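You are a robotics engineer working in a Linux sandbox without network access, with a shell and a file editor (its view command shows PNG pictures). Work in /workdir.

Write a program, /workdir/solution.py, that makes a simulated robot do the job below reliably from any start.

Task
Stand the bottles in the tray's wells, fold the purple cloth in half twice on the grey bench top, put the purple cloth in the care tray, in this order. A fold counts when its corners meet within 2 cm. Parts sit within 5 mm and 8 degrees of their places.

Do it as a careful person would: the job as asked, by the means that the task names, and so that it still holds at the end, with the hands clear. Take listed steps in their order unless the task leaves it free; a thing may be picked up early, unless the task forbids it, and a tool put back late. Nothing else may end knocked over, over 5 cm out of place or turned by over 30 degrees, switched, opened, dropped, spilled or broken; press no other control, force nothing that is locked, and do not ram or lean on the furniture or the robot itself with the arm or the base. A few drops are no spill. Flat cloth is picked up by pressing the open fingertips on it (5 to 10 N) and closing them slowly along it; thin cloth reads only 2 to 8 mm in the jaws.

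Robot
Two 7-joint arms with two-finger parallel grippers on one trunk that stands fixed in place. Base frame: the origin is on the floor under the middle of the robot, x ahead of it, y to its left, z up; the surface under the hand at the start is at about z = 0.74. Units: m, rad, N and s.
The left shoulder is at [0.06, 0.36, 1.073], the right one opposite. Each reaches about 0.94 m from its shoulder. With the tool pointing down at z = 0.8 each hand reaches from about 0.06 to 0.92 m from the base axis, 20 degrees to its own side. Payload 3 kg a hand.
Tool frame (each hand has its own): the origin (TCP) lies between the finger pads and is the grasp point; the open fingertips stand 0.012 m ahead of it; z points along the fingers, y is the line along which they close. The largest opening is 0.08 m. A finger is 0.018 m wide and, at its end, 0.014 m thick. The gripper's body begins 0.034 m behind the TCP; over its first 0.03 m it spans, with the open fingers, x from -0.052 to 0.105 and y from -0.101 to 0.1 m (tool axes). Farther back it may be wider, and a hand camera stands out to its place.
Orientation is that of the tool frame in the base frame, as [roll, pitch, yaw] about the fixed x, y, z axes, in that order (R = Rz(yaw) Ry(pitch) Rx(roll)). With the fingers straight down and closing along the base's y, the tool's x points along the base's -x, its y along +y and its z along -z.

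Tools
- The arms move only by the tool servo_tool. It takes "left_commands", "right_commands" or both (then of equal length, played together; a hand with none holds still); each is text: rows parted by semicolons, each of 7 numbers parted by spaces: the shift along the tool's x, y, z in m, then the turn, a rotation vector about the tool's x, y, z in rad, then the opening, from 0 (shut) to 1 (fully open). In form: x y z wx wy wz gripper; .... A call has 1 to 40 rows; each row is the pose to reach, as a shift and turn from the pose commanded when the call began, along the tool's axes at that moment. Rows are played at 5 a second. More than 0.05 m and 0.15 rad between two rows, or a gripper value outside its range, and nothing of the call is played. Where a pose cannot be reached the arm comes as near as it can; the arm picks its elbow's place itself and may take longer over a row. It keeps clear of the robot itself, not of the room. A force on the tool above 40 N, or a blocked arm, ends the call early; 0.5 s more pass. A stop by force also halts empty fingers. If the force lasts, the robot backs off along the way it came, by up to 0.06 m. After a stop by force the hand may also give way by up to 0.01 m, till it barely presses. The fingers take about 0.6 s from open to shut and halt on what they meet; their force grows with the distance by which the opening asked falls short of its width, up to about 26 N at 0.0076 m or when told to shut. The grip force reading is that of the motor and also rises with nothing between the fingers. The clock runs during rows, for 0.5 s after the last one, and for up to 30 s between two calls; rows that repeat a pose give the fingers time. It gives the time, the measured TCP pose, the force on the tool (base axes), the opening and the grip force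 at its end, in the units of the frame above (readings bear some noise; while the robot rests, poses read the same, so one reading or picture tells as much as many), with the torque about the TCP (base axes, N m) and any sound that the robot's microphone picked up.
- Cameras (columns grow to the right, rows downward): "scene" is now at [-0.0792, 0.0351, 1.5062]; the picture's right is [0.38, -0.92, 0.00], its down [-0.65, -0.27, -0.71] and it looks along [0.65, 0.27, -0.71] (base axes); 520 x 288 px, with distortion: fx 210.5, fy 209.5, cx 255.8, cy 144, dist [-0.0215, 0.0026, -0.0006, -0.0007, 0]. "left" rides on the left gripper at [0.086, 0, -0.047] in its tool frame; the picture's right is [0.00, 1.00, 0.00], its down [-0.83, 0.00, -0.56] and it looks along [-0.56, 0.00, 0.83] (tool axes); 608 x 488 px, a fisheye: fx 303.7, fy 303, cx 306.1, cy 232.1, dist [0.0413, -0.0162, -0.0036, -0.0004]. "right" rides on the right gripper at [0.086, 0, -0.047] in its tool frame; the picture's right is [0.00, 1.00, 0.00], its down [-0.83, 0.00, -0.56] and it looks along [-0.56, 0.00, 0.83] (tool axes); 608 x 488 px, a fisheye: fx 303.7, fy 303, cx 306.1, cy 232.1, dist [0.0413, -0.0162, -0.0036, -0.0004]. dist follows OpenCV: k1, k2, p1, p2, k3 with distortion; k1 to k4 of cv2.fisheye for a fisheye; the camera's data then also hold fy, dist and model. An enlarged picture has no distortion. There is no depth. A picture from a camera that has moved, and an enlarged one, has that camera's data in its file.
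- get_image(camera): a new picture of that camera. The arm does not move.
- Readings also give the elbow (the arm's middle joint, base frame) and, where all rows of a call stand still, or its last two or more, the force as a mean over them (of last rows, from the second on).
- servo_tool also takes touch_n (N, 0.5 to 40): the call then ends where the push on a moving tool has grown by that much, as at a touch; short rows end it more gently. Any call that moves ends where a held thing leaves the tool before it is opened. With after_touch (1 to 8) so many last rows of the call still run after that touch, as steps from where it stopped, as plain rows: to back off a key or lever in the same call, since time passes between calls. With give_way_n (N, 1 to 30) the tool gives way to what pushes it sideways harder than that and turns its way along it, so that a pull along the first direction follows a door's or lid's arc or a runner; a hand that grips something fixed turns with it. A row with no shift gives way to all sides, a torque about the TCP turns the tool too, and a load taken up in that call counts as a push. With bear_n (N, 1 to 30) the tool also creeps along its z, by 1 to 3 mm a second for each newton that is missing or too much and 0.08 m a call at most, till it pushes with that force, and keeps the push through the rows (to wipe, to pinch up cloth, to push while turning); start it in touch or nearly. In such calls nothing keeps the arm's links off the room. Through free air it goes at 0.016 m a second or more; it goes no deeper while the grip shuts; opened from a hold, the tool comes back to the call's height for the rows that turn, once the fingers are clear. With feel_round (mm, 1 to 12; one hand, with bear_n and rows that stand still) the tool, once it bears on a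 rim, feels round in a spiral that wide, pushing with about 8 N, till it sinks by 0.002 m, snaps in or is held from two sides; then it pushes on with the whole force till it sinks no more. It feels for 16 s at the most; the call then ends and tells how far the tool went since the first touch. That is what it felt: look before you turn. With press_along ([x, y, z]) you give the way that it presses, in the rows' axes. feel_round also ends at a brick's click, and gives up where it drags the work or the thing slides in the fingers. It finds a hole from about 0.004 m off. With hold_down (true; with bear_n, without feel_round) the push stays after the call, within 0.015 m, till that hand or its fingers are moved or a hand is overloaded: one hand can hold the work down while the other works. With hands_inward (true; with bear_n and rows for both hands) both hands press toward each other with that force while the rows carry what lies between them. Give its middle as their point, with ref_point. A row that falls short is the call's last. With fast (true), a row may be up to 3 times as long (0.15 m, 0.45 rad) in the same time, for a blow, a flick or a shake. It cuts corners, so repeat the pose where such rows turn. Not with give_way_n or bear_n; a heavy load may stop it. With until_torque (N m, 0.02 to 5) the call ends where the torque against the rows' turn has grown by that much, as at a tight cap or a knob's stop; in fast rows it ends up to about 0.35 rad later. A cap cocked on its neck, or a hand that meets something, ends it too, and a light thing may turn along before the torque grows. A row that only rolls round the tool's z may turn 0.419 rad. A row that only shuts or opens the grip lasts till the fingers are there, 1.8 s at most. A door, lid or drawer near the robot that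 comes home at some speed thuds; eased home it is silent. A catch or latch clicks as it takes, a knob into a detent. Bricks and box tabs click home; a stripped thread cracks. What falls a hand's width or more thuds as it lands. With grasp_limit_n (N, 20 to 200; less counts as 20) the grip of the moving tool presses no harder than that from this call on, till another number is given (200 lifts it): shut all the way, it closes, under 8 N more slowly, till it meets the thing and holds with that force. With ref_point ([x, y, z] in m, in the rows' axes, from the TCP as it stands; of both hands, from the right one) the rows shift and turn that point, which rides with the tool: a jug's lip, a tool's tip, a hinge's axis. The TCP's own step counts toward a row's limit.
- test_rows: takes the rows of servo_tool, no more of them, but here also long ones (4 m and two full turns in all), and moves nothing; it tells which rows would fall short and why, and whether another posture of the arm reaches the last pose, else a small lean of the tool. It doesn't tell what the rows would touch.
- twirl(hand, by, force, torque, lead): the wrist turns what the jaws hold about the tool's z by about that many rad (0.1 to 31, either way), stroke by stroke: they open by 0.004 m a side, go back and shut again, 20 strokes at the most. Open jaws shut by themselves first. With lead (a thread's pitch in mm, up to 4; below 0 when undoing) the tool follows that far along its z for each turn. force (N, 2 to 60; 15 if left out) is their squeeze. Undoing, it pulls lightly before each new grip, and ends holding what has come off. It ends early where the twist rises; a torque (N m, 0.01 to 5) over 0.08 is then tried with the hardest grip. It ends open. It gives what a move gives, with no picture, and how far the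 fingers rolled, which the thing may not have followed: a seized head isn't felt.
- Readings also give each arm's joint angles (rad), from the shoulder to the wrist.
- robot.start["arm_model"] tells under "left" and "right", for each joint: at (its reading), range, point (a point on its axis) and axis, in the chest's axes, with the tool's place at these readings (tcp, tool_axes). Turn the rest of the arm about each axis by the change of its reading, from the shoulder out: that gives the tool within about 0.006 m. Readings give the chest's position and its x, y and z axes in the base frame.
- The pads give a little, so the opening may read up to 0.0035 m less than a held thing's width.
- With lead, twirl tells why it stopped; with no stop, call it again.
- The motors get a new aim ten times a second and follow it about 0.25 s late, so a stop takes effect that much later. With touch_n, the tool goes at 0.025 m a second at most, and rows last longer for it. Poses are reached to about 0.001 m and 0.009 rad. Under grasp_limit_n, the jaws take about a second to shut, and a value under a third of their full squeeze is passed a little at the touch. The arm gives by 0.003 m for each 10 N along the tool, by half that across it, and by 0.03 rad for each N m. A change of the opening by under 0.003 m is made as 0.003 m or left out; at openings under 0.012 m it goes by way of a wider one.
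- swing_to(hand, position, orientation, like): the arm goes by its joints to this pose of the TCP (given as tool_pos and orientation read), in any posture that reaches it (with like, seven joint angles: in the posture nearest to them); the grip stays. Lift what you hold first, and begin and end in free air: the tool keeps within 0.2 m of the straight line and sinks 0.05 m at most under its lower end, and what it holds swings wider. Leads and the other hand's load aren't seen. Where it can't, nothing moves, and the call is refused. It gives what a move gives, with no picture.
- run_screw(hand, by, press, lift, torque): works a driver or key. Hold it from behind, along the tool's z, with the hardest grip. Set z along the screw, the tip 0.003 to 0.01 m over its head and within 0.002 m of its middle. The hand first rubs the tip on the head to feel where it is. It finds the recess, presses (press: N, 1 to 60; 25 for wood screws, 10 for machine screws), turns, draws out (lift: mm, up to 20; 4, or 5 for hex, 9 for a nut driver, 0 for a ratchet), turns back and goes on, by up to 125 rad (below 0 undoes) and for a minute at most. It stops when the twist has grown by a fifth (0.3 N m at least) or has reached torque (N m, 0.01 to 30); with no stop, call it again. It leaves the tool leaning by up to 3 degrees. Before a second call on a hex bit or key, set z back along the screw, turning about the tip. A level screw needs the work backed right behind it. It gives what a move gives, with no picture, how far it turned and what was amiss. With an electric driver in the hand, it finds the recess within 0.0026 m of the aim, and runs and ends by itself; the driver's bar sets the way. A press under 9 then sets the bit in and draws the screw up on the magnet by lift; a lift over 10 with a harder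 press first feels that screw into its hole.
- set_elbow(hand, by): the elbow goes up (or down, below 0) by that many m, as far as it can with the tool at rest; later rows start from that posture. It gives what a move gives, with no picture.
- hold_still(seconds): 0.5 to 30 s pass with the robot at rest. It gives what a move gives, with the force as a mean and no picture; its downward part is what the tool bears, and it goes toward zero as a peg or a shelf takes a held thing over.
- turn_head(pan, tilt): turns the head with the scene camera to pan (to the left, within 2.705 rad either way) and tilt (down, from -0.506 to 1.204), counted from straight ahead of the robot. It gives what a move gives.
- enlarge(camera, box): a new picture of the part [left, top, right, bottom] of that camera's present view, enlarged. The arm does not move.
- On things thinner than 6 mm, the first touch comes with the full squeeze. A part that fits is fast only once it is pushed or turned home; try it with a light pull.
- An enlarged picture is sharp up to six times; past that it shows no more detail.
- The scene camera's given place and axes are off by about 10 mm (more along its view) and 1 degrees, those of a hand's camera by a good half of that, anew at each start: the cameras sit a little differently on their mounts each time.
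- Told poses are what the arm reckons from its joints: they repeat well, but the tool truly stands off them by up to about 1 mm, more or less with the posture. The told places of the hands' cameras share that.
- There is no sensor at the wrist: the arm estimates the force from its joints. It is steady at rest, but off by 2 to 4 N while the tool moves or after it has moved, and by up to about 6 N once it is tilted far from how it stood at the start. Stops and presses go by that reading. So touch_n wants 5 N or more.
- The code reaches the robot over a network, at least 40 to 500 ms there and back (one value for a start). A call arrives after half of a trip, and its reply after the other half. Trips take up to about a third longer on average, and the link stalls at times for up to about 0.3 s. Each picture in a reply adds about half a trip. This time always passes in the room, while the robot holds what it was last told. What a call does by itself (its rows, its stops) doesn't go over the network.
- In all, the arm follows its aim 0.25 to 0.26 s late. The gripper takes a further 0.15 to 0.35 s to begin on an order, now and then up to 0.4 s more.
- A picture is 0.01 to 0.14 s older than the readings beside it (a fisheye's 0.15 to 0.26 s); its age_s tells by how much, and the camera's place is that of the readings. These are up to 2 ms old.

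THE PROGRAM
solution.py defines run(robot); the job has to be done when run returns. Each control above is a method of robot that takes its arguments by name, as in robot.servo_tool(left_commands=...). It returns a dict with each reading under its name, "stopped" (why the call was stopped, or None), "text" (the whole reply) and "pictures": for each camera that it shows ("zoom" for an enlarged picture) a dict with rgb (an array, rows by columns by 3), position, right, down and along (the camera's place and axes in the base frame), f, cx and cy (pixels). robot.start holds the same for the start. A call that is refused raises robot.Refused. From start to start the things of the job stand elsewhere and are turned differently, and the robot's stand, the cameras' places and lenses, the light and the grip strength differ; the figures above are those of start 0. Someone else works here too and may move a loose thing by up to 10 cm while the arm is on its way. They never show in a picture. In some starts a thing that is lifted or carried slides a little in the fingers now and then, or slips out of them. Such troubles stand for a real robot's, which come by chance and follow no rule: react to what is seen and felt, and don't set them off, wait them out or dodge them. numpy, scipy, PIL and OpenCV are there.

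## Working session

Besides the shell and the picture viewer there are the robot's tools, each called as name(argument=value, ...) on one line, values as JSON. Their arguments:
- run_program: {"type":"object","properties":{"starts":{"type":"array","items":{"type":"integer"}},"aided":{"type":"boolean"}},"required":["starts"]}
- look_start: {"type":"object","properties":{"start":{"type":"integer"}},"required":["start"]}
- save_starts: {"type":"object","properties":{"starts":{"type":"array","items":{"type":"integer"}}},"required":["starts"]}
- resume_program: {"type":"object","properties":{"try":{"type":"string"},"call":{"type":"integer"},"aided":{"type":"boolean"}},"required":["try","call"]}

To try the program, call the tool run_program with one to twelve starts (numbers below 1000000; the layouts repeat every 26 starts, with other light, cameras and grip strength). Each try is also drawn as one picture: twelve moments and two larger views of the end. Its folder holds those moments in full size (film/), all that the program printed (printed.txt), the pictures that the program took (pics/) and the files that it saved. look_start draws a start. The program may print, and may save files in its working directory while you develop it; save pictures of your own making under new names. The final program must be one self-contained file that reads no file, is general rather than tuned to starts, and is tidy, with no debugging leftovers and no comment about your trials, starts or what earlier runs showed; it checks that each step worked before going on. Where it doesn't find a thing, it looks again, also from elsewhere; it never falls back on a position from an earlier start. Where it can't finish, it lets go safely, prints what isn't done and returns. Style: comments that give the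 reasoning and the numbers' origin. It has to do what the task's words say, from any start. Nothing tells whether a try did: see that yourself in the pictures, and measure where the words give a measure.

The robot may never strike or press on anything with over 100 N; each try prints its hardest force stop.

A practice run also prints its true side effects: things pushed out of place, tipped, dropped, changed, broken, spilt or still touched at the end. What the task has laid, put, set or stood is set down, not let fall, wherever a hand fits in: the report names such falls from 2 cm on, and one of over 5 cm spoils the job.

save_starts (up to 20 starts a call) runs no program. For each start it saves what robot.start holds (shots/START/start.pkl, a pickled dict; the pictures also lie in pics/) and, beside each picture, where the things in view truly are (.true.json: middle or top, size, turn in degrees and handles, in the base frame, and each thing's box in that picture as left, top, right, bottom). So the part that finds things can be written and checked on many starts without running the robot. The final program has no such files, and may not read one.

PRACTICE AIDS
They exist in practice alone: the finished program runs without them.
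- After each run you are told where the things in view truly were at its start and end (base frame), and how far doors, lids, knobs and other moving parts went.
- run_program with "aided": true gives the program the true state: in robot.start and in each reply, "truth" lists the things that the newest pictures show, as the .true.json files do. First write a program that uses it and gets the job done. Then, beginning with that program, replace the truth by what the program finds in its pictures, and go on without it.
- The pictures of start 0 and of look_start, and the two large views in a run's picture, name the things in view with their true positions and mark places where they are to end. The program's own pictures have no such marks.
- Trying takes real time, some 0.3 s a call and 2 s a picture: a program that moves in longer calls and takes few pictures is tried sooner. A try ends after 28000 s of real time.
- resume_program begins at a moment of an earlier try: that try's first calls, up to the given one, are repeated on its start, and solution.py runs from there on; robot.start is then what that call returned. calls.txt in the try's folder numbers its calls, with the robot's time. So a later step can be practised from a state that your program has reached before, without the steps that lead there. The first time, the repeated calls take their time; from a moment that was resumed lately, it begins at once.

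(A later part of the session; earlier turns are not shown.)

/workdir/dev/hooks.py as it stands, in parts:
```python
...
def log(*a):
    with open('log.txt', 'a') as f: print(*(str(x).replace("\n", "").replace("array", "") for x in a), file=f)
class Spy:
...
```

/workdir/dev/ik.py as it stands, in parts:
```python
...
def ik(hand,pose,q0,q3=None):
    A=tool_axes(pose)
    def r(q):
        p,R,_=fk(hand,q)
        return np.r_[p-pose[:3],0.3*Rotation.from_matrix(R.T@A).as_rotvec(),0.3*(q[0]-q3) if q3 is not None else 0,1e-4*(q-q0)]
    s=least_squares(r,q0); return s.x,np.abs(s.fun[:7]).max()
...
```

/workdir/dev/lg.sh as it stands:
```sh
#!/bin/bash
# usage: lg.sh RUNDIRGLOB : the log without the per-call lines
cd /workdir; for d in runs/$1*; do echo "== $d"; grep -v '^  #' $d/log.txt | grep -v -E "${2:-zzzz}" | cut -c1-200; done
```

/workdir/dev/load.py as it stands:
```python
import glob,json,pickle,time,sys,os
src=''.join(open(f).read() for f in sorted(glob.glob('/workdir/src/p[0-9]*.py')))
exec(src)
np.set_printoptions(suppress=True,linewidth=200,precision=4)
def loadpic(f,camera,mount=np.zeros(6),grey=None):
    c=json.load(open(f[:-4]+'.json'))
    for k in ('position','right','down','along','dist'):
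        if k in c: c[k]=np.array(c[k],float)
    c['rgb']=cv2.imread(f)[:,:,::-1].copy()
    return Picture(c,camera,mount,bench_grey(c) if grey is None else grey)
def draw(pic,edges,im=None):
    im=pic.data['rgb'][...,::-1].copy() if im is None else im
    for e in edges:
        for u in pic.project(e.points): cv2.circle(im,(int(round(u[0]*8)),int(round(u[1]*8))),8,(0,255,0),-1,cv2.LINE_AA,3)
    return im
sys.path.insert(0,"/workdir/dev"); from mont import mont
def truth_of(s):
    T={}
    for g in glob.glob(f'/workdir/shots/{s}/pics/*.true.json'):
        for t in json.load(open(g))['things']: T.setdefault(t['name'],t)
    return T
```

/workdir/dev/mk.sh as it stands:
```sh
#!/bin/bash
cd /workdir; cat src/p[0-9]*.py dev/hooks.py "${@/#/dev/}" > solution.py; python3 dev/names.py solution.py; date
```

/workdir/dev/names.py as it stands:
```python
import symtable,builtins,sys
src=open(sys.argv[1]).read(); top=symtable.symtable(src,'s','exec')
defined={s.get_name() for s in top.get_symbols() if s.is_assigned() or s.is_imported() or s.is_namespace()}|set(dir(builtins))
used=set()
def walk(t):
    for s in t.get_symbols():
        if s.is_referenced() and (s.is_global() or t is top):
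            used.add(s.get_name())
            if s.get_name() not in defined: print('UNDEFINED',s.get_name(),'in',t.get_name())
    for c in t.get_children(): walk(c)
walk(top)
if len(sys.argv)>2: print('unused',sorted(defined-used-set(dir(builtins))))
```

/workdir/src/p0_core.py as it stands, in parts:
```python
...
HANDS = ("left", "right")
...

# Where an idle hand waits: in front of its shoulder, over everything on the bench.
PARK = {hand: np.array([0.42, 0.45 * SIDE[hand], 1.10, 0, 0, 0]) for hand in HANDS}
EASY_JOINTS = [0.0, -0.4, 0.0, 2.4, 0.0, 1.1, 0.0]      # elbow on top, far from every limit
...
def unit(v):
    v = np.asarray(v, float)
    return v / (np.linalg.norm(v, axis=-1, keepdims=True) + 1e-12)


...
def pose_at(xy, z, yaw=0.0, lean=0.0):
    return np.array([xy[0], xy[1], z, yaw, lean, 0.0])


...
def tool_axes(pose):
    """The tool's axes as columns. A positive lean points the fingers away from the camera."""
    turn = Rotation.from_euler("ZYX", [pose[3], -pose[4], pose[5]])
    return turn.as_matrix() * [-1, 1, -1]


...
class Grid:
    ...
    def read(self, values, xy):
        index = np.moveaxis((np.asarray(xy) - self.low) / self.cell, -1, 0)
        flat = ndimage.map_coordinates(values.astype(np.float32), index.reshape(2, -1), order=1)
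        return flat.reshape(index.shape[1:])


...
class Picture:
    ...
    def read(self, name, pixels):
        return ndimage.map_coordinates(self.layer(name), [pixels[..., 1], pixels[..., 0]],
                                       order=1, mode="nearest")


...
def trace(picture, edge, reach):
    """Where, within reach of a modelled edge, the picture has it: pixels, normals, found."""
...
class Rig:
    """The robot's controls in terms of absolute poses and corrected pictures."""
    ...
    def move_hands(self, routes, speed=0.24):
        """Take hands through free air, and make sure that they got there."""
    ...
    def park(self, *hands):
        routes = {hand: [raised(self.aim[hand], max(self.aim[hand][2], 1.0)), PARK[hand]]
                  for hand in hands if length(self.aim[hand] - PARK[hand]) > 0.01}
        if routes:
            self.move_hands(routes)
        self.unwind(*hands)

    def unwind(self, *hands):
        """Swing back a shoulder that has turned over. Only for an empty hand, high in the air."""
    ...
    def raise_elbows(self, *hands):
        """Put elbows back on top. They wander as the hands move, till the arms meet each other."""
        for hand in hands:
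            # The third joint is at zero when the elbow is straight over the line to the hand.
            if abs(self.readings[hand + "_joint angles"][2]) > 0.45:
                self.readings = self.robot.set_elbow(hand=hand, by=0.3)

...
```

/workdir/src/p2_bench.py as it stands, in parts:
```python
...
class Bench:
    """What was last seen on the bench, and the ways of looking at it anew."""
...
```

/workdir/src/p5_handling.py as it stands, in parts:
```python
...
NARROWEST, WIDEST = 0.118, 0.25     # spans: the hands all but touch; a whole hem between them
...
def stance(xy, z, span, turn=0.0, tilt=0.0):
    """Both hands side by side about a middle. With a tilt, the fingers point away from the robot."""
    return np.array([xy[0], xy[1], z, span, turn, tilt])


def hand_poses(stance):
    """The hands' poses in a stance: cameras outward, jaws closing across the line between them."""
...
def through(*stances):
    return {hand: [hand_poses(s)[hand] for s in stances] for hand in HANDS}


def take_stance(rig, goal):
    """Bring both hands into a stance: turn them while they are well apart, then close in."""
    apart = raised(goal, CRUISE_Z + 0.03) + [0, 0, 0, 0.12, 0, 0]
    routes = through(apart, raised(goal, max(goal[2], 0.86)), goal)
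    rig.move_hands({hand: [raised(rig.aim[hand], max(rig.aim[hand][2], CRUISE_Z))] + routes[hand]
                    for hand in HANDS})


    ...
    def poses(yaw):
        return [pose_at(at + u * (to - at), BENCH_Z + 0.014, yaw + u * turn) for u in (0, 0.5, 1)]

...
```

```bash
cd /workdir; cut -c1-230 runs/055_start30/log.txt | head -50
```

```text
  #1 t=2.9 l p=[0.3796, 0.3602, 1.13] F=[-0.6, -0.6, -2.1] w=0.08 q=[-0.1, -1.1, 0.1, 2.9, 0.2, 0.9, -0.4]   
  #1 t=2.9 r p=[0.3798, -0.1596, 1.1299] F=[0.9, -3.0, -0.8] w=0.08 q=[0.6, -0.8, 0.1, 2.8, -0.2, 0.8, 0.5]   
  #2 get_image left
  #3 get_image right
  #4 t=6.0 l p=[0.38, 0.36, 1.13] F=[0.5, 0.1, 0.1] w=0.08 q=[-0.2, -0.8, 0.1, 2.6, 0.1, 1.3, -0.3]   
  #4 t=6.0 r p=[0.3799, -0.1599, 1.1303] F=[0.1, -0.7, 0.7] w=0.08 q=[0.6, -0.6, -0.0, 2.5, -0.0, 1.2, 0.4]   
  #5 get_image left
  #6 get_image right
spot_tray () -> [0.58  0.476 0.838]
  #7 t=10.5 l p=[0.6282, 0.4764, 1.0462] F=[-1.0, -1.3, -0.9] w=0.08 q=[-0.3, 0.3, 0.1, 1.6, -0.1, 1.5, -0.1]   
  #8 get_image left
spot_tray () -> [0.58  0.48  0.838]
  #9 enlarge left
  #10 t=14.6 r p=[0.4192, -0.4497, 1.1003] F=[0.5, -1.7, 0.1] w=0.08 q=[0.3, -0.7, -0.5, 2.5, -0.3, 1.2, 0.0]   
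  #11 t=17.5 l p=[0.5488, 0.4411, 1.0452] F=[1.8, -0.3, 0.3] w=0.08 q=[-0.3, -0.1, 0.1, 2.3, 0.0, 1.0, 0.7]   
  #12 enlarge left
  #13 t=20.9 l p=[0.4896, 0.6304, 1.0351] F=[-0.1, -3.8, -1.2] w=0.08 q=[-0.4, -0.1, -0.2, 2.4, 0.1, 0.8, -0.6]   
  #14 enlarge left
  #15 t=25.4 l p=[0.5783, 0.5016, 1.0491] F=[-1.4, -0.7, -0.2] w=0.08 q=[-0.1, -0.0, -0.1, 2.2, -0.1, 1.0, -1.7]   
  #16 enlarge left
  #17 t=30.0 l p=[0.5031, 0.2802, 1.0392] F=[-0.1, -0.1, -2.2] w=0.08 q=[-0.1, -0.3, 0.3, 2.5, 0.1, 0.8, 0.1]   
  #18 enlarge left
  #19 t=33.0 l p=[0.4197, 0.4502, 1.0997] F=[0.9, -1.0, -0.7] w=0.08 q=[-0.2, -0.6, -0.0, 2.6, 0.0, 1.2, -0.2]   
  #20 t=37.4 r p=[0.5045, 0.165, 1.0387] F=[0.0, -1.7, -0.6] w=0.08 q=[0.8, 0.4, 0.1, 1.6, -0.1, 1.1, 0.7]   
  #21 enlarge right
  #22 t=39.7 r p=[0.4915, 0.2636, 1.0346] F=[0.6, -0.7, 0.0] w=0.08 q=[0.9, 0.6, 0.1, 1.3, -0.2, 1.1, 0.7]  stopped in row 5 (right hand): the force on the tool passed its limit at 40 N (the reading 
SETBACK stopped in row 5 (right hand): the force on the tool passed its limit at 40 N (the readings are from after the stop) (hand on the other arm); the commanded pose is now the measured one #22
  #23 t=41.5 l p=[0.4196, 0.4503, 1.0994] F=[-0.5, -0.8, -1.5] w=0.0439 q=[-0.2, -0.6, -0.0, 2.6, 0.0, 1.2, -0.2]   
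  #23 t=41.5 r p=[0.4915, 0.264, 1.0347] F=[0.7, -1.6, 1.5] w=0.0439 q=[0.9, 0.6, 0.1, 1.3, -0.2, 1.1, 0.7]   
  #24 t=42.8 l p=[0.4196, 0.4503, 1.0994] F=[-0.5, -1.0, -1.7] w=0.0439 q=[-0.2, -0.6, -0.0, 2.6, 0.0, 1.2, -0.2]   
  #24 t=42.8 r p=[0.4915, 0.264, 1.0347] F=[0.7, -1.6, 1.5] w=0.0439 q=[0.9, 0.6, 0.1, 1.3, -0.2, 1.1, 0.7]   
  #25 t=46.6 l p=[0.3797, 0.3605, 1.1298] F=[-0.9, -1.2, -1.1] w=0.0439 q=[-0.1, -1.1, 0.0, 2.9, 0.2, 0.9, -0.3]   
  #25 t=46.6 r p=[0.3809, -0.1598, 1.1317] F=[0.5, -1.9, 0.1] w=0.0439 q=[0.7, -0.8, -0.1, 2.7, -0.3, 0.8, 0.6]   
  #26 get_image left
  #27 get_image right
  #28 t=49.7 l p=[0.3796, 0.3608, 1.1298] F=[-1.4, -1.0, -0.1] w=0.0439 q=[-0.1, -0.8, 0.1, 2.6, 0.1, 1.3, -0.3]   
  #28 t=49.7 r p=[0.381, -0.1593, 1.1307] F=[0.9, -1.4, 0.0] w=0.0439 q=[0.8, -0.6, -0.2, 2.5, -0.1, 1.2, 0.4]   
  #29 get_image left
  #30 get_image right
spot_tray () -> [0.58  0.476 0.838]
  #31 t=54.2 l p=[0.6277, 0.4765, 1.0455] F=[0.9, 0.8, 0.4] w=0.0439 q=[-0.2, 0.3, 0.0, 1.6, -0.1, 1.5, -0.2]   
  #32 get_image left
spot_tray () -> [0.58  0.48  0.838]
  #33 enlarge left
  #34 t=58.3 r p=[0.4213, -0.4503, 1.1025] F=[0.0, -0.7, 0.7] w=0.0439 q=[0.5, -0.7, -0.6, 2.5, -0.4, 1.2, 0.1]   
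  #35 t=61.1 l p=[0.5487, 0.4418, 1.0458] F=[0.9, -0.1, -0.5] w=0.0439 q=[-0.2, -0.1, 0.0, 2.3, 0.0, 1.0, 0.7]   
  #36 enlarge left
  #37 t=64.5 l p=[0.4899, 0.6302, 1.0343] F=[-1.6, -2.7, -0.9] w=0.0439 q=[-0.3, -0.1, -0.3, 2.4, 0.1, 0.8, -0.6]   
  #38 enlarge left
  #39 t=69.1 l p=[0.5788, 0.5018, 1.049] F=[-0.9, 0.4, -2.0] w=0.0439 q=[-0.1, -0.0, -0.2, 2.1, -0.1, 1.0, -1.7]   
```

```bash
cd /workdir && dev/lg.sh 055_start28 'spot_|stands_in|plan_c|CARRY|see_corner|MID|take_corners|^ \[' | head -70
```

```text
== runs/055_start28
fit_mounts ([0.584 0.42  0.942]) -> ([0.577 0.419 4.063], {left: [-0.001 -0.005  0.003  0.001  0.    -0.001], right: [-0.003  0.007 -0.004 -0.005 -0.001 -0.007]}, 0.6860)
fit_bottle (pol, [0.748 0.024]) -> ([0.743 0.026], 0.7500)
fit_bottle (pol, [0.743 0.026]) -> ([0.744 0.026], 0.7727)
fit_tray ([0.577 0.419 4.063]) -> ([0.577 0.419 4.064], 0.7391)
fit_tilted_bottle (pol, [0.706 0.406 0.785], [0. 0. 1.]) -> ([0.705 0.406 0.787], [-0.013 -0.009  1.   ], 0.9615)
set_in_well (pol, [0.706 0.407 0.848 0.072 0.    0.   ]) -> True
fit_bottle (cle, [0.468 0.164]) -> ([0.468 0.165], 0.7386)
fit_tray ([0.577 0.419 4.064]) -> ([0.573 0.418 4.085], 0.3368)
set_in_well (cle, [0.662 0.35  0.836 0.183 0.    0.   ]) -> False
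fit_tray ([0.577 0.419 4.064]) -> ([0.577 0.419 4.064], 0.7185)
SETBACK the cleaner bottle would not go into its well #73
fit_bottle (cle, [0.464 0.156]) -> ([0.464 0.158], 0.7727)
fit_tray ([0.577 0.419 4.064]) -> ([0.577 0.419 4.06 ], 0.5158)
fit_tilted_bottle (cle, [0.662 0.35  0.785], [0. 0. 1.]) -> ([0.662 0.35  0.787], [-0.029 -0.009  1.   ], 0.9792)
set_in_well (cle, [0.662 0.35  0.836 0.183 0.    0.   ]) -> True
fit_bottle (oil, [ 0.516 -0.056]) -> ([ 0.514 -0.055], 0.7841)
fit_tray ([0.577 0.419 4.06 ]) -> ([0.581 0.425 4.065], 0.3000)
set_in_well (oil, [0.62  0.295 0.824 0.084 0.    0.   ]) -> False
fit_tray ([0.577 0.419 4.06 ]) -> ([0.577 0.419 4.064], 0.5630)
SETBACK the oil bottle would not go into its well #115
fit_bottle (oil, [ 0.516 -0.056]) -> ([ 0.514 -0.055], 0.7727)
fit_tray ([0.577 0.419 4.064]) -> ([0.576 0.419 4.066], 0.3143)
fit_tilted_bottle (oil, [0.621 0.296 0.785], [0. 0. 1.]) -> ([0.62  0.295 0.788], [-0.043 -0.     0.999], 1.0250)
set_in_well (oil, [0.621 0.295 0.824 0.086 0.    0.   ]) -> True
LANE 0.2991321749339858 -0.011999999999999567 [0.576 0.419 4.066]
VIEW v0 #154 f0 t=227 area 0.28 rect 186 x 188 fill 0.67 [[443,91,1],[485,16,1],[594,81,3],[600,169,1]] gaps 86 127 88 175 151 191
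shove ([0.551 0.112], [ 0.489 -0.012], 0.5449) -> None
VIEW v1 #162 f0 t=242 area 0.30 rect 191 x 194 fill 0.68 [[405,-79,1],[473,-120,3],[544,-1,1],[500,73,3]] gaps 79 139 86 179 159 195
PINCH [0.0018, 0.0025]
stretch () -> 0.2128
LETGO [([0.598, 0.097, 0.768]), ([ 0.599, -0.121,  0.767])] [0.0018, 0.0025] [[588,-143,26],[523,-176,1],[435,83,6],[607,131,21]] gaps 77 274 179 275 274 319
spread ([ 0.458 -0.01   0.768  0.118 -0.435  0.   ]) -> None
VIEW v2 #185 f0 t=292 area 0.54 rect 187 x 276 fill 0.89 [[587,-147,17],[521,-178,1],[435,83,6],[586,129,21]] gaps 75 275 159 276 276 314
pull_hem_to_edge ([[ 0.436  0.082] [ 0.52  -0.178]]) -> None
VIEW v3 #194 f0 t=314 area 0.52 rect 180 x 282 fill 0.87 [[376,-144,13],[286,-146,-1],[282,120,-5],[438,127,21]] gaps 91 266 158 278 281 313
TOOK [([0.291, 0.099, 0.773]), ([ 0.291, -0.128,  0.773])] [0.0016, 0.0016] [[368,-145,14],[288,-145,37],[289,120,45],[428,127,21]] gaps 83 265 141 279 278 306
LETGO [([0.348, 0.099, 0.763]), ([ 0.353, -0.126,  0.764])] [0.0016, 0.0016] [[327,-158,1],[353,-142,28],[350,120,34],[325,132,1]] gaps 41 262 43 290 281 277
fold_sheet ([[ 0.289  0.12 ] [ 0.284 -0.149]]) -> None
VIEW v4 #222 f1 t=358 area 0.52 rect 152 x 297 fill 0.97 [[327,-158,1],[333,-144,4],[325,121,8],[325,132,1]] gaps 16 265 13 290 279 276
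shove ([ 0.398 -0.014], [ 0.459 -0.07 ], -1.5743, 1.5743) -> None
VIEW v5 #229 f1 t=376 area 0.53 rect 153 x 297 fill 0.97 [[313,1,1],[326,-5,4],[593,5,7],[604,7,1]] gaps 15 267 13 291 280 278
shove ([ 0.402 -0.07 ], [ 0.374 -0.07 ], -0.0202, 0.0158) -> None
VIEW v6 #236 f1 t=391 area 0.53 rect 152 x 299 fill 0.97 [[286,3,-1],[299,-3,4],[568,1,7],[579,3,1]] gaps 15 269 13 293 282 280
SHORT #238 right hand out of reach, approached as far as the arm can: row 4 (row 4: joint 4, 6 at its end (1 is at the shoulder); short by 0.009 m and 0.052 rad) [ 0.6   0.26  0.28  3.02  0.43 -0.57 -
SHORT #240 right hand out of reach, approached as far as the arm can: row 1 (row 1: joint 4, 6 at its end (1 is at the shoulder); short by 0.006 m and 0.035 rad) [ 0.89  0.26 -0.03  3.03  0.28 -0.57 -
SHORT #242 right hand out of reach, approached as far as the arm can: row 1 (row 1: joint 4, 6 at its end (1 is at the shoulder); short by 0.005 m and 0.035 rad) [ 0.96  0.27 -0.08  3.03  0.3  -0.58 -
SHORT #244 right hand out of reach, approached as far as the arm can: row 5 (row 5: the arm can't take that pose from this posture; short by 0.005 m and 0.035 rad) [ 0.07 -0.03  0.48  2.98 -0.4  -0.13
SHORT #246 right hand out of reach, approached as far as the arm can: row 1 (row 1: the arm can't take that pose from this posture; short by 0.005 m and 0.035 rad) [ 0.09 -0.02  0.44  2.97 -0.46 -0.13
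SETBACK a hand fell short of its pose #247
VIEW v7 #253 f1 t=425 area 0.52 rect 152 x 298 fill 0.97 [[286,3,-1],[299,-3,4],[568,1,7],[579,3,1]] gaps 15 269 13 293 282 280
shove ([ 0.375 -0.071], [ 0.374 -0.1  ], -0.0070, -0.0058) -> None
VIEW v8 #260 f1 t=441 area 0.52 rect 152 x 300 fill 0.96 [[287,-25,-1],[299,-32,4],[563,-20,7],[574,-18,1]] gaps 15 264 13 287 276 275
SHORT #262 right hand out of reach, approached as far as the arm can: row 4 (row 4: joint 4, 6 at its end (1 is at the shoulder); short by 0.016 m and 0.087 rad) [-0.08  0.3   0.87  3.03  0.6  -0.57 -
SHORT #265 right hand out of reach, approached as far as the arm can: row 1 (row 1: joint 4, 6 at its end (1 is at the shoulder); short by 0.016 m and 0.087 rad) [-0.08  0.3   0.87  3.03  0.6  -0.57 -
SHORT #268 right hand out of reach, approached as far as the arm can: row 1 (row 1: joint 4, 6 at its end (1 is at the shoulder); short by 0.016 m and 0.087 rad) [-0.01  0.3   0.82  3.03  0.59 -0.57 -
SETBACK a hand fell short of its pose #271
VIEW v9 #277 f1 t=473 area 0.52 rect 152 x 300 fill 0.96 [[287,-25,-1],[299,-32,4],[563,-20,7],[574,-18,1]] gaps 15 264 13 287 276 275
shove ([ 0.375 -0.096], [ 0.374 -0.13 ], -0.0068, 0.0200) -> None
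VIEW v10 #284 f1 t=490 area 0.52 rect 152 x 300 fill 0.96 [[286,-57,-1],[298,-64,4],[561,-49,7],[572,-47,1]] gaps 15 263 13 286 275 275
SHORT #286 right hand out of reach, approached as far as the arm can: row 4 (row 4: joint 4, 6 at its end (1 is at the shoulder); short by 0.023 m and 0.14 rad) [ 2.56 -0.44 -1.87  3.03  0.84 -0.57 -1
SHORT #289 right hand out of reach, approached as far as the arm can: row 1 (row 1: joint 4, 6 at its end (1 is at the shoulder); short by 0.011 m and 0.07 rad) [ 2.55 -0.44 -1.87  3.04  0.83 -0.58 -1
SHORT #292 right hand out of reach, approached as far as the arm can: row 1 (row 1: joint 4, 6 at its end (1 is at the shoulder); short by 0.008 m and 0.07 rad) [ 2.55 -0.44 -1.87  3.04  0.83 -0.58 -1
SHORT #295 left hand out of reach, approached as far as the arm can: row 2 (row 2: the arm would meet the other arm; short by 0.015 m and 0.0 rad) [ 1.46  0.38 -0.51  2.4  -1.39  0.07  0.85]
SHORT #298 left hand out of reach, approached as far as the arm can: row 2 (row 2: the arm would meet the other arm; short by 0.016 m and 0.0 rad) [ 1.44  0.33 -0.5   2.42 -1.34  0.09  0.78]
SETBACK a hand fell short of its pose #301
VIEW v11 #306 f1 t=522 area 0.52 rect 152 x 300 fill 0.96 [[286,-57,-1],[298,-64,4],[561,-49,7],[572,-47,1]] gaps 15 263 13 286 275 275
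SHORT #308 left hand out of reach, approached as far as the arm can: row 2 (row 2: the arm would meet the other arm; short by 0.011 m and 0.07 rad) [ 0.69  0.34  0.23  2.43 -0.27  0.16 -0.4 ]
SHORT #310 right hand out of reach, approached as far as the arm can: row 4 (row 4: joint 4, 6 at its end (1 is at the shoulder); short by 0.012 m and 0.07 rad) [-0.58  0.44  1.26  3.03  0.82 -0.58 -1
SHORT #313 right hand out of reach, approached as far as the arm can: row 2 (row 2: joint 4, 6 at its end (1 is at the shoulder); short by 0.012 m and 0.07 rad) [-0.57  0.42  1.26  3.03  0.83 -0.56 -1
```

```bash
cd /workdir && cat > dev/e11.py <<'EOF'
def run(robot):
    rig=Rig(Spy(robot)); bench=Bench(rig)
    rig.park(*HANDS)
    E=0.30 if robot.start['left_tool_pos'][0]*1000%2<1 else 0.30
    def J(tag): log(tag,*[np.round(rig.readings[h+'_joint angles'],2).tolist() for h in HANDS])
    for E,lane,y in ((0.30,0,0),(0.30,-0.02,-0.03),(0.30,-0.012,-0.07),(0.30,0.04,0.04),(0.30,0.08,0.08),(0.35,0,0),(0.35,0.04,0.04),(0.40,-0.02,-0.02),(0.45,0.0,0.0),(0.45,0.08,0.08)):
        log('CASE',E,lane,y)
        try:
            rig.move_hands({'left':[pose_at([E+0.17,lane],1.03,0,-0.26)],'right':[PARK['right']]}); rig.unwind(*HANDS); rig.raise_elbows(*HANDS)
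            take_stance(rig,stance([E+0.08,lane],0.86,WIDEST)); J('ready')
            rig.move_hands(through(stance([E-0.008,lane],0.80,WIDEST,0,0.6)),speed=0.16); J('tilted')
            rig.move_hands(through(stance([E-0.008,y],0.80,0.12,0,0.6)),speed=0.16); J('closed')
            z=0.745 if E<0.42 else 0.80
            rig.move_hands(through(stance([E-0.008,y],z,0.12,0,0.6),stance([E+0.023,y],z,0.12,0,0.6),stance([E+0.024,y],z+0.03,0.12,0,0.6),stance([E-0.008,y],z+0.01,0.12,0,0.6)),speed=0.1); J('low')
            rig.move_hands(through(stance([E+0.05,y],0.84,0.12,0,0.47),stance([E+0.125,y],0.89,0.12,0,0.3)),speed=0.12); J('apex')
            rig.raise_elbows(*HANDS)
            rig.move_hands(through(stance([E+0.19,y],0.87,0.12,0,0.15),stance([E+0.25,y],0.86,0.12,0,0.0)),speed=0.12); J('end')
        except Setback as e: log('SETBACK',e); J('fail')
        try: rig.move_hands(through(stance([E+0.2,lane],0.95,0.3))); rig.park(*HANDS)
        except Setback as e: log('SETBACK2',e); break
EOF
sed -i 's/PARK = {hand: np.array(\[0.42, 0.45 \* SIDE/PARK = {hand: np.array([0.40, 0.58 * SIDE/' src/p0_core.py; sed -i 's/^# Where an idle hand waits: in front of its shoulder, over everything on the bench./# Where an idle hand waits: over everything on the bench, and out of the other hand'"'"'s reach./' src/p0_core.py; grep -n -B1 "^PARK" src/p0_core.py; dev/mk.sh e11.py
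```

```text
31-# Where an idle hand waits: over everything on the bench, and out of the other hand's reach.
32:PARK = {hand: np.array([0.40, 0.58 * SIDE[hand], 1.10, 0, 0, 0]) for hand in HANDS}
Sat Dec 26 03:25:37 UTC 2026
```

run_program(starts=[22], aided=true)

```text
start 22: the program ran to its end; ended at 263 s after 105 calls; force stops 0; side effects: none; picture: runs/056_start22/film.png
truly, at the start (base frame, m): care tray middle [0.672, 0.44, 0.755], turned 10.0 degrees; polish bottle middle [0.783, -0.156, 0.795], turned -136.0 degrees; cleaner bottle middle [0.86, -0.039, 0.789], turned 19.0 degrees; oil bottle middle [0.783, -0.073, 0.783], turned 70.0 degrees; purple cloth middle [0.657, 0.085, 0.757], its own corners [[0.558, 0.098, 0.747], [0.584, 0.026, 0.744], [0.706, 0.096, 0.755], [0.64, 0.175, 0.741]], 23% lying open; tray top [0.677, 0.412, 0.745], turned 10.0 degrees; red plug middle [0.581, -0.225, 0.746], turned -90.0 degrees; red plug middle [0.581, -0.265, 0.746], turned -90.0 degrees; red lead middle [0.681, -0.245, 0.743]; yellow plug middle [0.581, -0.31, 0.746], turned -90.0 degrees; yellow plug middle [0.581, -0.35, 0.746], turned -90.0 degrees; yellow lead middle [0.68, -0.33, 0.743]
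truly, at the end (base frame, m): care tray middle [0.672, 0.44, 0.755], turned 10.0 degrees; polish bottle middle [0.783, -0.156, 0.795], turned -136.0 degrees; cleaner bottle middle [0.86, -0.039, 0.789], turned 19.0 degrees; oil bottle middle [0.783, -0.073, 0.783], turned 70.0 degrees; purple cloth middle [0.657, 0.085, 0.757], its own corners [[0.558, 0.098, 0.747], [0.584, 0.026, 0.744], [0.706, 0.096, 0.755], [0.64, 0.175, 0.741]], 23% lying open; tray top [0.677, 0.412, 0.745], turned 10.0 degrees; red plug middle [0.581, -0.225, 0.746], turned -90.0 degrees; red plug middle [0.581, -0.265, 0.746], turned -90.0 degrees; red lead middle [0.681, -0.245, 0.743]; yellow plug middle [0.581, -0.31, 0.746], turned -90.0 degrees; yellow plug middle [0.581, -0.35, 0.746], turned -90.0 degrees; yellow lead middle [0.68, -0.33, 0.743]; orange plug middle [0.54, -0.46, 0.746], turned -180.0 degrees; orange plug middle [0.58, -0.46, 0.746], turned -180.0 degrees
```

```bash
cd /workdir; dev/lg.sh 056 | cut -c1-190
```

```text
== runs/056_start22
CASE 0.3 0 0
ready [0.38, 0.0, 0.26, 2.74, -0.0, 0.4, -0.94] [0.61, 0.0, 0.02, 2.74, 0.0, 0.4, -0.94]
tilted [0.56, 0.12, 0.28, 2.83, -2.02, 0.52, 1.23] [0.78, 0.12, 0.06, 2.82, -2.02, 0.49, 1.24]
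closed [0.58, 0.2, 0.35, 2.71, -2.17, 0.51, 1.51] [0.8, 0.19, 0.13, 2.7, -2.17, 0.47, 1.54]
low [0.6, 0.37, 0.33, 2.66, -2.28, 0.61, 1.61] [0.77, 0.36, 0.17, 2.64, -2.28, 0.56, 1.66]
apex [0.26, 0.08, 0.32, 2.67, -0.61, 0.04, -0.36] [0.42, 0.08, 0.18, 2.68, -0.53, 0.04, -0.42]
end [-0.14, 0.47, 0.64, 2.2, -0.2, 0.48, -0.96] [0.02, 0.42, 0.49, 2.2, -0.04, 0.47, -1.07]
CASE 0.3 -0.02 -0.03
ready [0.08, 0.04, 0.59, 2.7, -0.05, 0.41, -0.86] [0.09, -0.03, 0.51, 2.77, 0.03, 0.39, -1.0]
tilted [0.45, 0.15, 0.42, 2.79, -1.94, 0.54, 1.17] [0.16, 0.11, 0.62, 2.87, -2.08, 0.55, 1.24]
closed [0.48, 0.25, 0.48, 2.65, -2.06, 0.54, 1.4] [0.12, 0.2, 0.73, 2.79, -2.24, 0.56, 1.49]
low [0.49, 0.43, 0.47, 2.6, -2.19, 0.66, 1.51] [0.15, 0.42, 0.68, 2.74, -2.34, 0.74, 1.52]
apex [0.13, 0.14, 0.49, 2.59, -0.8, 0.1, -0.16] [-0.16, 0.05, 0.67, 2.73, -0.67, 0.02, -0.37]
end [-0.19, 0.55, 0.74, 2.14, -0.38, 0.51, -0.79] [-0.44, 0.55, 0.88, 2.24, -0.47, 0.51, -0.82]
CASE 0.3 -0.012 -0.07
ready [-1.11, -0.1, 1.81, 2.71, 0.24, 0.42, -1.09] [-0.2, -0.02, 0.82, 2.76, 0.03, 0.39, -0.98]
tilted [-0.94, -0.6, 2.3, 3.0, 0.44, -0.39, -0.52] [-0.07, 0.15, 0.85, 2.86, -2.05, 0.58, 1.19]
closed [-0.98, -0.67, 2.36, 2.74, 0.43, -0.35, -0.38] [-0.12, 0.16, 0.87, 2.86, -2.38, 0.55, 1.56]
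low [-1.11, -0.8, 2.49, 2.68, 0.37, -0.44, -0.27] [-0.1, 0.42, 0.79, 2.83, -2.47, 0.77, 1.51]
apex [-1.76, -0.2, 2.59, 2.55, 0.05, 0.08, -0.74] [-1.13, 0.27, 1.47, 2.71, -1.27, 0.18, -0.02]
SHORT #34 left hand out of reach, approached as far as the arm can: row 2 (row 2: the arm would meet the other arm; short by 0.02 m and 0.035 rad) [-1.87 -0.22  2.7   2.51  0.22  0.11 -0.9 ]
SHORT #37 left hand out of reach, approached as far as the arm can: row 2 (row 2: the arm would meet the other arm; short by 0.009 m and 0.017 rad) [-1.94 -0.24  2.75  2.47  0.26  0.14 -0.96
SHORT #40 left hand out of reach, approached as far as the arm can: row 1 (row 1: the arm would meet the other arm; short by 0.009 m and 0.017 rad) [-1.94 -0.24  2.75  2.47  0.26  0.14 -0.96
SETBACK a hand fell short of its pose
fail [-1.94, -0.24, 2.75, 2.47, 0.26, 0.14, -0.96] [-2.07, -0.08, 2.69, 2.68, 0.6, 0.11, -1.51]
CASE 0.3 0.04 0.04
ready [0.41, -0.05, 0.14, 2.81, 0.02, 0.38, -1.04] [0.64, 0.06, 0.07, 2.66, -0.01, 0.42, -0.85]
tilted [0.37, 0.07, 0.37, 2.9, -2.17, 0.51, 1.29] [1.08, 0.17, -0.16, 2.74, -1.87, 0.47, 1.18]
closed [0.33, 0.16, 0.51, 2.79, -2.28, 0.52, 1.55] [1.08, 0.25, -0.08, 2.61, -2.05, 0.43, 1.49]
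low [0.33, 0.36, 0.5, 2.75, -2.38, 0.67, 1.61] [1.06, 0.4, -0.05, 2.54, -2.18, 0.48, 1.65]
apex [0.03, 0.02, 0.5, 2.77, -0.41, -0.01, -0.6] [0.62, 0.13, 0.05, 2.59, -0.58, 0.08, -0.3]
end [-0.2, 0.42, 0.64, 2.27, -0.13, 0.46, -1.08] [0.14, 0.46, 0.44, 2.13, -0.04, 0.49, -1.01]
CASE 0.3 0.08 0.08
ready [-0.25, -0.13, 0.76, 2.86, 0.23, 0.38, -1.28] [0.28, 0.14, 0.47, 2.57, -0.15, 0.46, -0.69]
tilted [-0.48, -1.0, 2.18, 2.91, 2.45, 0.32, -2.16] [0.78, 0.22, 0.21, 2.66, -1.75, 0.54, 1.09]
closed [-0.3, -1.22, 2.15, 2.87, 2.44, 0.51, -1.84] [0.79, 0.31, 0.25, 2.53, -1.93, 0.51, 1.35]
low [-0.3, -1.37, 2.31, 2.79, 2.56, 0.57, -1.76] [0.82, 0.45, 0.23, 2.47, -2.05, 0.56, 1.48]
apex [-0.81, -1.35, 1.58, 2.71, 1.8, 1.17, -2.0] [0.4, 0.2, 0.32, 2.48, -0.76, 0.16, -0.1]
SETBACK stopped in row 7 (left hand): the arm was blocked (arm near the other arm); the commanded pose is now the measured one
fail [-1.26, -1.22, 1.66, 2.38, 1.62, 1.26, -2.08] [0.08, 0.45, 0.58, 2.21, -0.37, 0.37, -0.64]
CASE 0.35 0 0
ready [0.3, 0.1, 0.25, 2.61, -0.05, 0.44, -0.97] [-0.08, 0.12, 0.62, 2.61, -0.16, 0.44, -0.89]
tilted [0.79, 0.18, -0.08, 2.72, -2.1, 0.43, 1.21] [0.36, 0.18, 0.34, 2.73, -2.09, 0.49, 1.15]
closed [0.79, 0.25, 0.03, 2.6, -2.26, 0.4, 1.52] [0.37, 0.26, 0.42, 2.62, -2.24, 0.49, 1.42]
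low [0.78, 0.39, 0.05, 2.55, -2.37, 0.48, 1.65] [0.4, 0.43, 0.4, 2.57, -2.34, 0.59, 1.51]
apex [0.26, 0.16, 0.28, 2.56, -0.49, 0.07, -0.52] [0.02, 0.19, 0.5, 2.54, -0.69, 0.1, -0.38]
end [-0.06, 0.55, 0.55, 2.04, -0.17, 0.55, -1.02] [-0.23, 0.61, 0.72, 2.02, -0.37, 0.58, -0.89]
CASE 0.35 0.04 0.04
ready [0.01, 0.06, 0.46, 2.67, -0.06, 0.42, -1.04] [-0.27, 0.23, 0.86, 2.52, -0.37, 0.5, -0.67]
tilted [0.3, 0.14, 0.3, 2.79, -2.24, 0.47, 1.23] [0.29, 0.24, 0.5, 2.67, -1.96, 0.55, 1.06]
closed [0.32, 0.22, 0.4, 2.7, -2.38, 0.47, 1.52] [0.35, 0.33, 0.51, 2.55, -2.11, 0.53, 1.32]
low [0.35, 0.38, 0.38, 2.65, -2.47, 0.58, 1.59] [0.35, 0.49, 0.5, 2.5, -2.22, 0.63, 1.4]
apex [-0.08, 0.13, 0.53, 2.63, -0.52, 0.04, -0.58] [-0.02, 0.26, 0.6, 2.44, -0.85, 0.18, -0.19]
end [-0.3, 0.57, 0.71, 2.09, -0.33, 0.56, -0.97] [0.15, 0.56, 0.4, 1.96, -0.06, 0.57, -1.04]
CASE 0.4 -0.02 -0.02
ready [-0.06, 0.26, 0.58, 2.42, -0.28, 0.52, -0.83] [0.18, 0.18, 0.28, 2.5, -0.1, 0.48, -1.02]
tilted [0.55, 0.26, 0.1, 2.59, -2.06, 0.42, 1.07] [0.79, 0.23, -0.22, 2.63, -2.24, 0.35, 1.22]
closed [0.54, 0.33, 0.2, 2.47, -2.24, 0.39, 1.38] [0.75, 0.29, -0.06, 2.52, -2.43, 0.34, 1.58]
low [0.55, 0.47, 0.2, 2.42, -2.34, 0.47, 1.48] [0.66, 0.43, 0.04, 2.48, -2.51, 0.44, 1.66]
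apex [0.09, 0.3, 0.44, 2.38, -0.6, 0.16, -0.48] [1.11, 0.58, -0.81, 1.95, -2.22, -0.57, 1.32]
SHORT #99 right hand out of reach, approached as far as the arm can: row 3 (row 3: joint 5, 6 at its end (1 is at the shoulder); short by 0.021 m and 0.052 rad) [ 0.55  0.6  -0.13  1.69 -2.8
SHORT #101 right hand out of reach, approached as far as the arm can: row 2 (row 2: joint 5, 6 at its end (1 is at the shoulder); short by 0.021 m and 0.052 rad) [ 0.56  0.6  -0.13  1.7  -2.
SHORT #102 right hand out of reach, approached as far as the arm can: row 2 (row 2: joint 5, 6 at its end (1 is at the shoulder); short by 0.021 m and 0.052 rad) [ 0.56  0.6  -0.14  1.69 -2.
SETBACK a hand fell short of its pose
fail [0.11, 0.43, 0.41, 2.18, -0.24, 0.32, -0.87] [0.56, 0.6, -0.14, 1.69, -2.86, -0.57, 1.84]
SHORT #103 right hand out of reach, approached as far as the arm can: row 1 (row 1: joint 5, 6 at its end (1 is at the shoulder); short by 0.023 m and 0.07 rad) [ 0.56  0.59 -0.14  1.7  -2.8
SHORT #104 right hand out of reach, approached as far as the arm can: row 1 (row 1: joint 5, 6 at its end (1 is at the shoulder); short by 0.02 m and 0.07 rad) [ 0.57  0.59 -0.15  1.7  -2.86
SHORT #105 right hand out of reach, approached as far as the arm can: row 1 (row 1: joint 5, 6 at its end (1 is at the shoulder); short by 0.019 m and 0.07 rad) [ 0.56  0.59 -0.15  1.7  -2.8
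SETBACK2 a hand fell short of its pose
```

```bash
cd /workdir && cat > dev/ik3.py <<'EOF'
__name__='x'; exec(open('/workdir/dev/ik.py').read())
np.set_printoptions(precision=2,suppress=True,linewidth=200)
def jac(hand,q):
    m=M[hand]; R=np.eye(3); t=np.zeros(3); P=[];A=[]
    for a,p,at,qi in zip(m['axis'],m['point'],m['at'],q):
        a=unit(a); p=np.array(p); P.append(R@p+t+CH); A.append(R@a)
        Ri=Rotation.from_rotvec(a*(qi-at)).as_matrix(); t=R@(p-Ri@p)+t; R=R@Ri
    tcp=R@m['tcp']+t+CH; P=np.array(P);A=np.array(A)
    return tcp,R@np.array(m['tool_axes']).T,np.vstack([np.cross(A,tcp-P).T,A.T])
def track(hand,q,poses,n=20,trace=None):
    q=np.array(q,float)
    for a,b in zip(poses,poses[1:]):
        for u in np.arange(1,n+1)/n:
            p=a+u*(b-a); A=tool_axes(p)
            for _ in range(4):
                t,R,J=jac(hand,q); e=np.r_[p[:3]-t,Rotation.from_matrix(A@R.T).as_rotvec()]
                q=q+J.T@np.linalg.solve(J@J.T+1e-6*np.eye(6),e)
            if trace is not None: trace.append(q.copy())
    return q
if __name__=='x' and len(sys.argv)>1:
  for hand,E,lane,y,q in (('left',0.3,0,0,[0.38,0.0,0.26,2.74,-0.0,0.4,-0.94]),('right',0.4,-0.02,-0.02,[0.18,0.18,0.28,2.5,-0.1,0.48,-1.02]),('left',0.3,0.08,0.08,[-0.25,-0.13,0.76,2.86,0.23,0.38,-1.28])):
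    H=lambda *a:hand_poses(stance(*a))[hand]
    P=[H([E+0.08,lane],0.86,WIDEST),H([E-0.008,lane],0.80,WIDEST,0,0.6),H([E-0.008,y],0.80,0.12,0,0.6),H([E-0.008,y],0.755,0.12,0,0.6),H([E+0.05,y],0.84,0.12,0,0.47),H([E+0.125,y],0.89,0.12,0,0.3),H([E+0.25,y],0.86,0.12,0,0)]
    print(hand,E)
    for a,b in zip(P,P[1:]): q=track(hand,q,[a,b]); print('  ',q)
EOF
python3 dev/ik3.py 1
```

```text
left 0.3
   [ 0.56  0.12  0.28  2.83 -2.01  0.51  1.22]
   [ 0.58  0.2   0.34  2.71 -2.17  0.51  1.5 ]
   [ 0.59  0.37  0.34  2.65 -2.28  0.61  1.61]
   [ 0.49  0.15  0.21  2.61 -2.06  0.2   1.19]
   [ 0.26  0.08  0.32  2.67 -0.64  0.04 -0.33]
   [-0.1   0.46  0.61  2.2  -0.16  0.47 -0.98]
right 0.4
   [ 0.74  0.23 -0.17  2.63 -2.23  0.36  1.21]
   [ 0.72  0.29 -0.04  2.52 -2.41  0.34  1.56]
   [ 0.7   0.43  0.    2.47 -2.51  0.42  1.67]
   [ 0.76  0.31 -0.25  2.35 -2.26  0.01  1.27]
   [ 1.16  0.61 -0.88  1.97 -2.15 -0.6   1.26]
   [ 0.72  1.3  -0.99  0.88 -1.95 -1.32  1.53]
left 0.3
   [-1.18 -0.69  2.32  3.18  0.13 -0.73 -0.37]
   [-1.22 -0.69  2.39  3.09  0.14 -0.81 -0.25]
   [-1.32 -0.9   2.53  2.99  0.14 -0.91 -0.14]
   [-1.32 -0.35  2.05  3.04 -0.18 -0.54 -0.51]
   [ 0.69 -0.03 -0.11  2.85  0.18 -0.04 -1.14]
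   [ 0.66  0.31 -0.24  2.3   0.53  0.52 -1.61]
```

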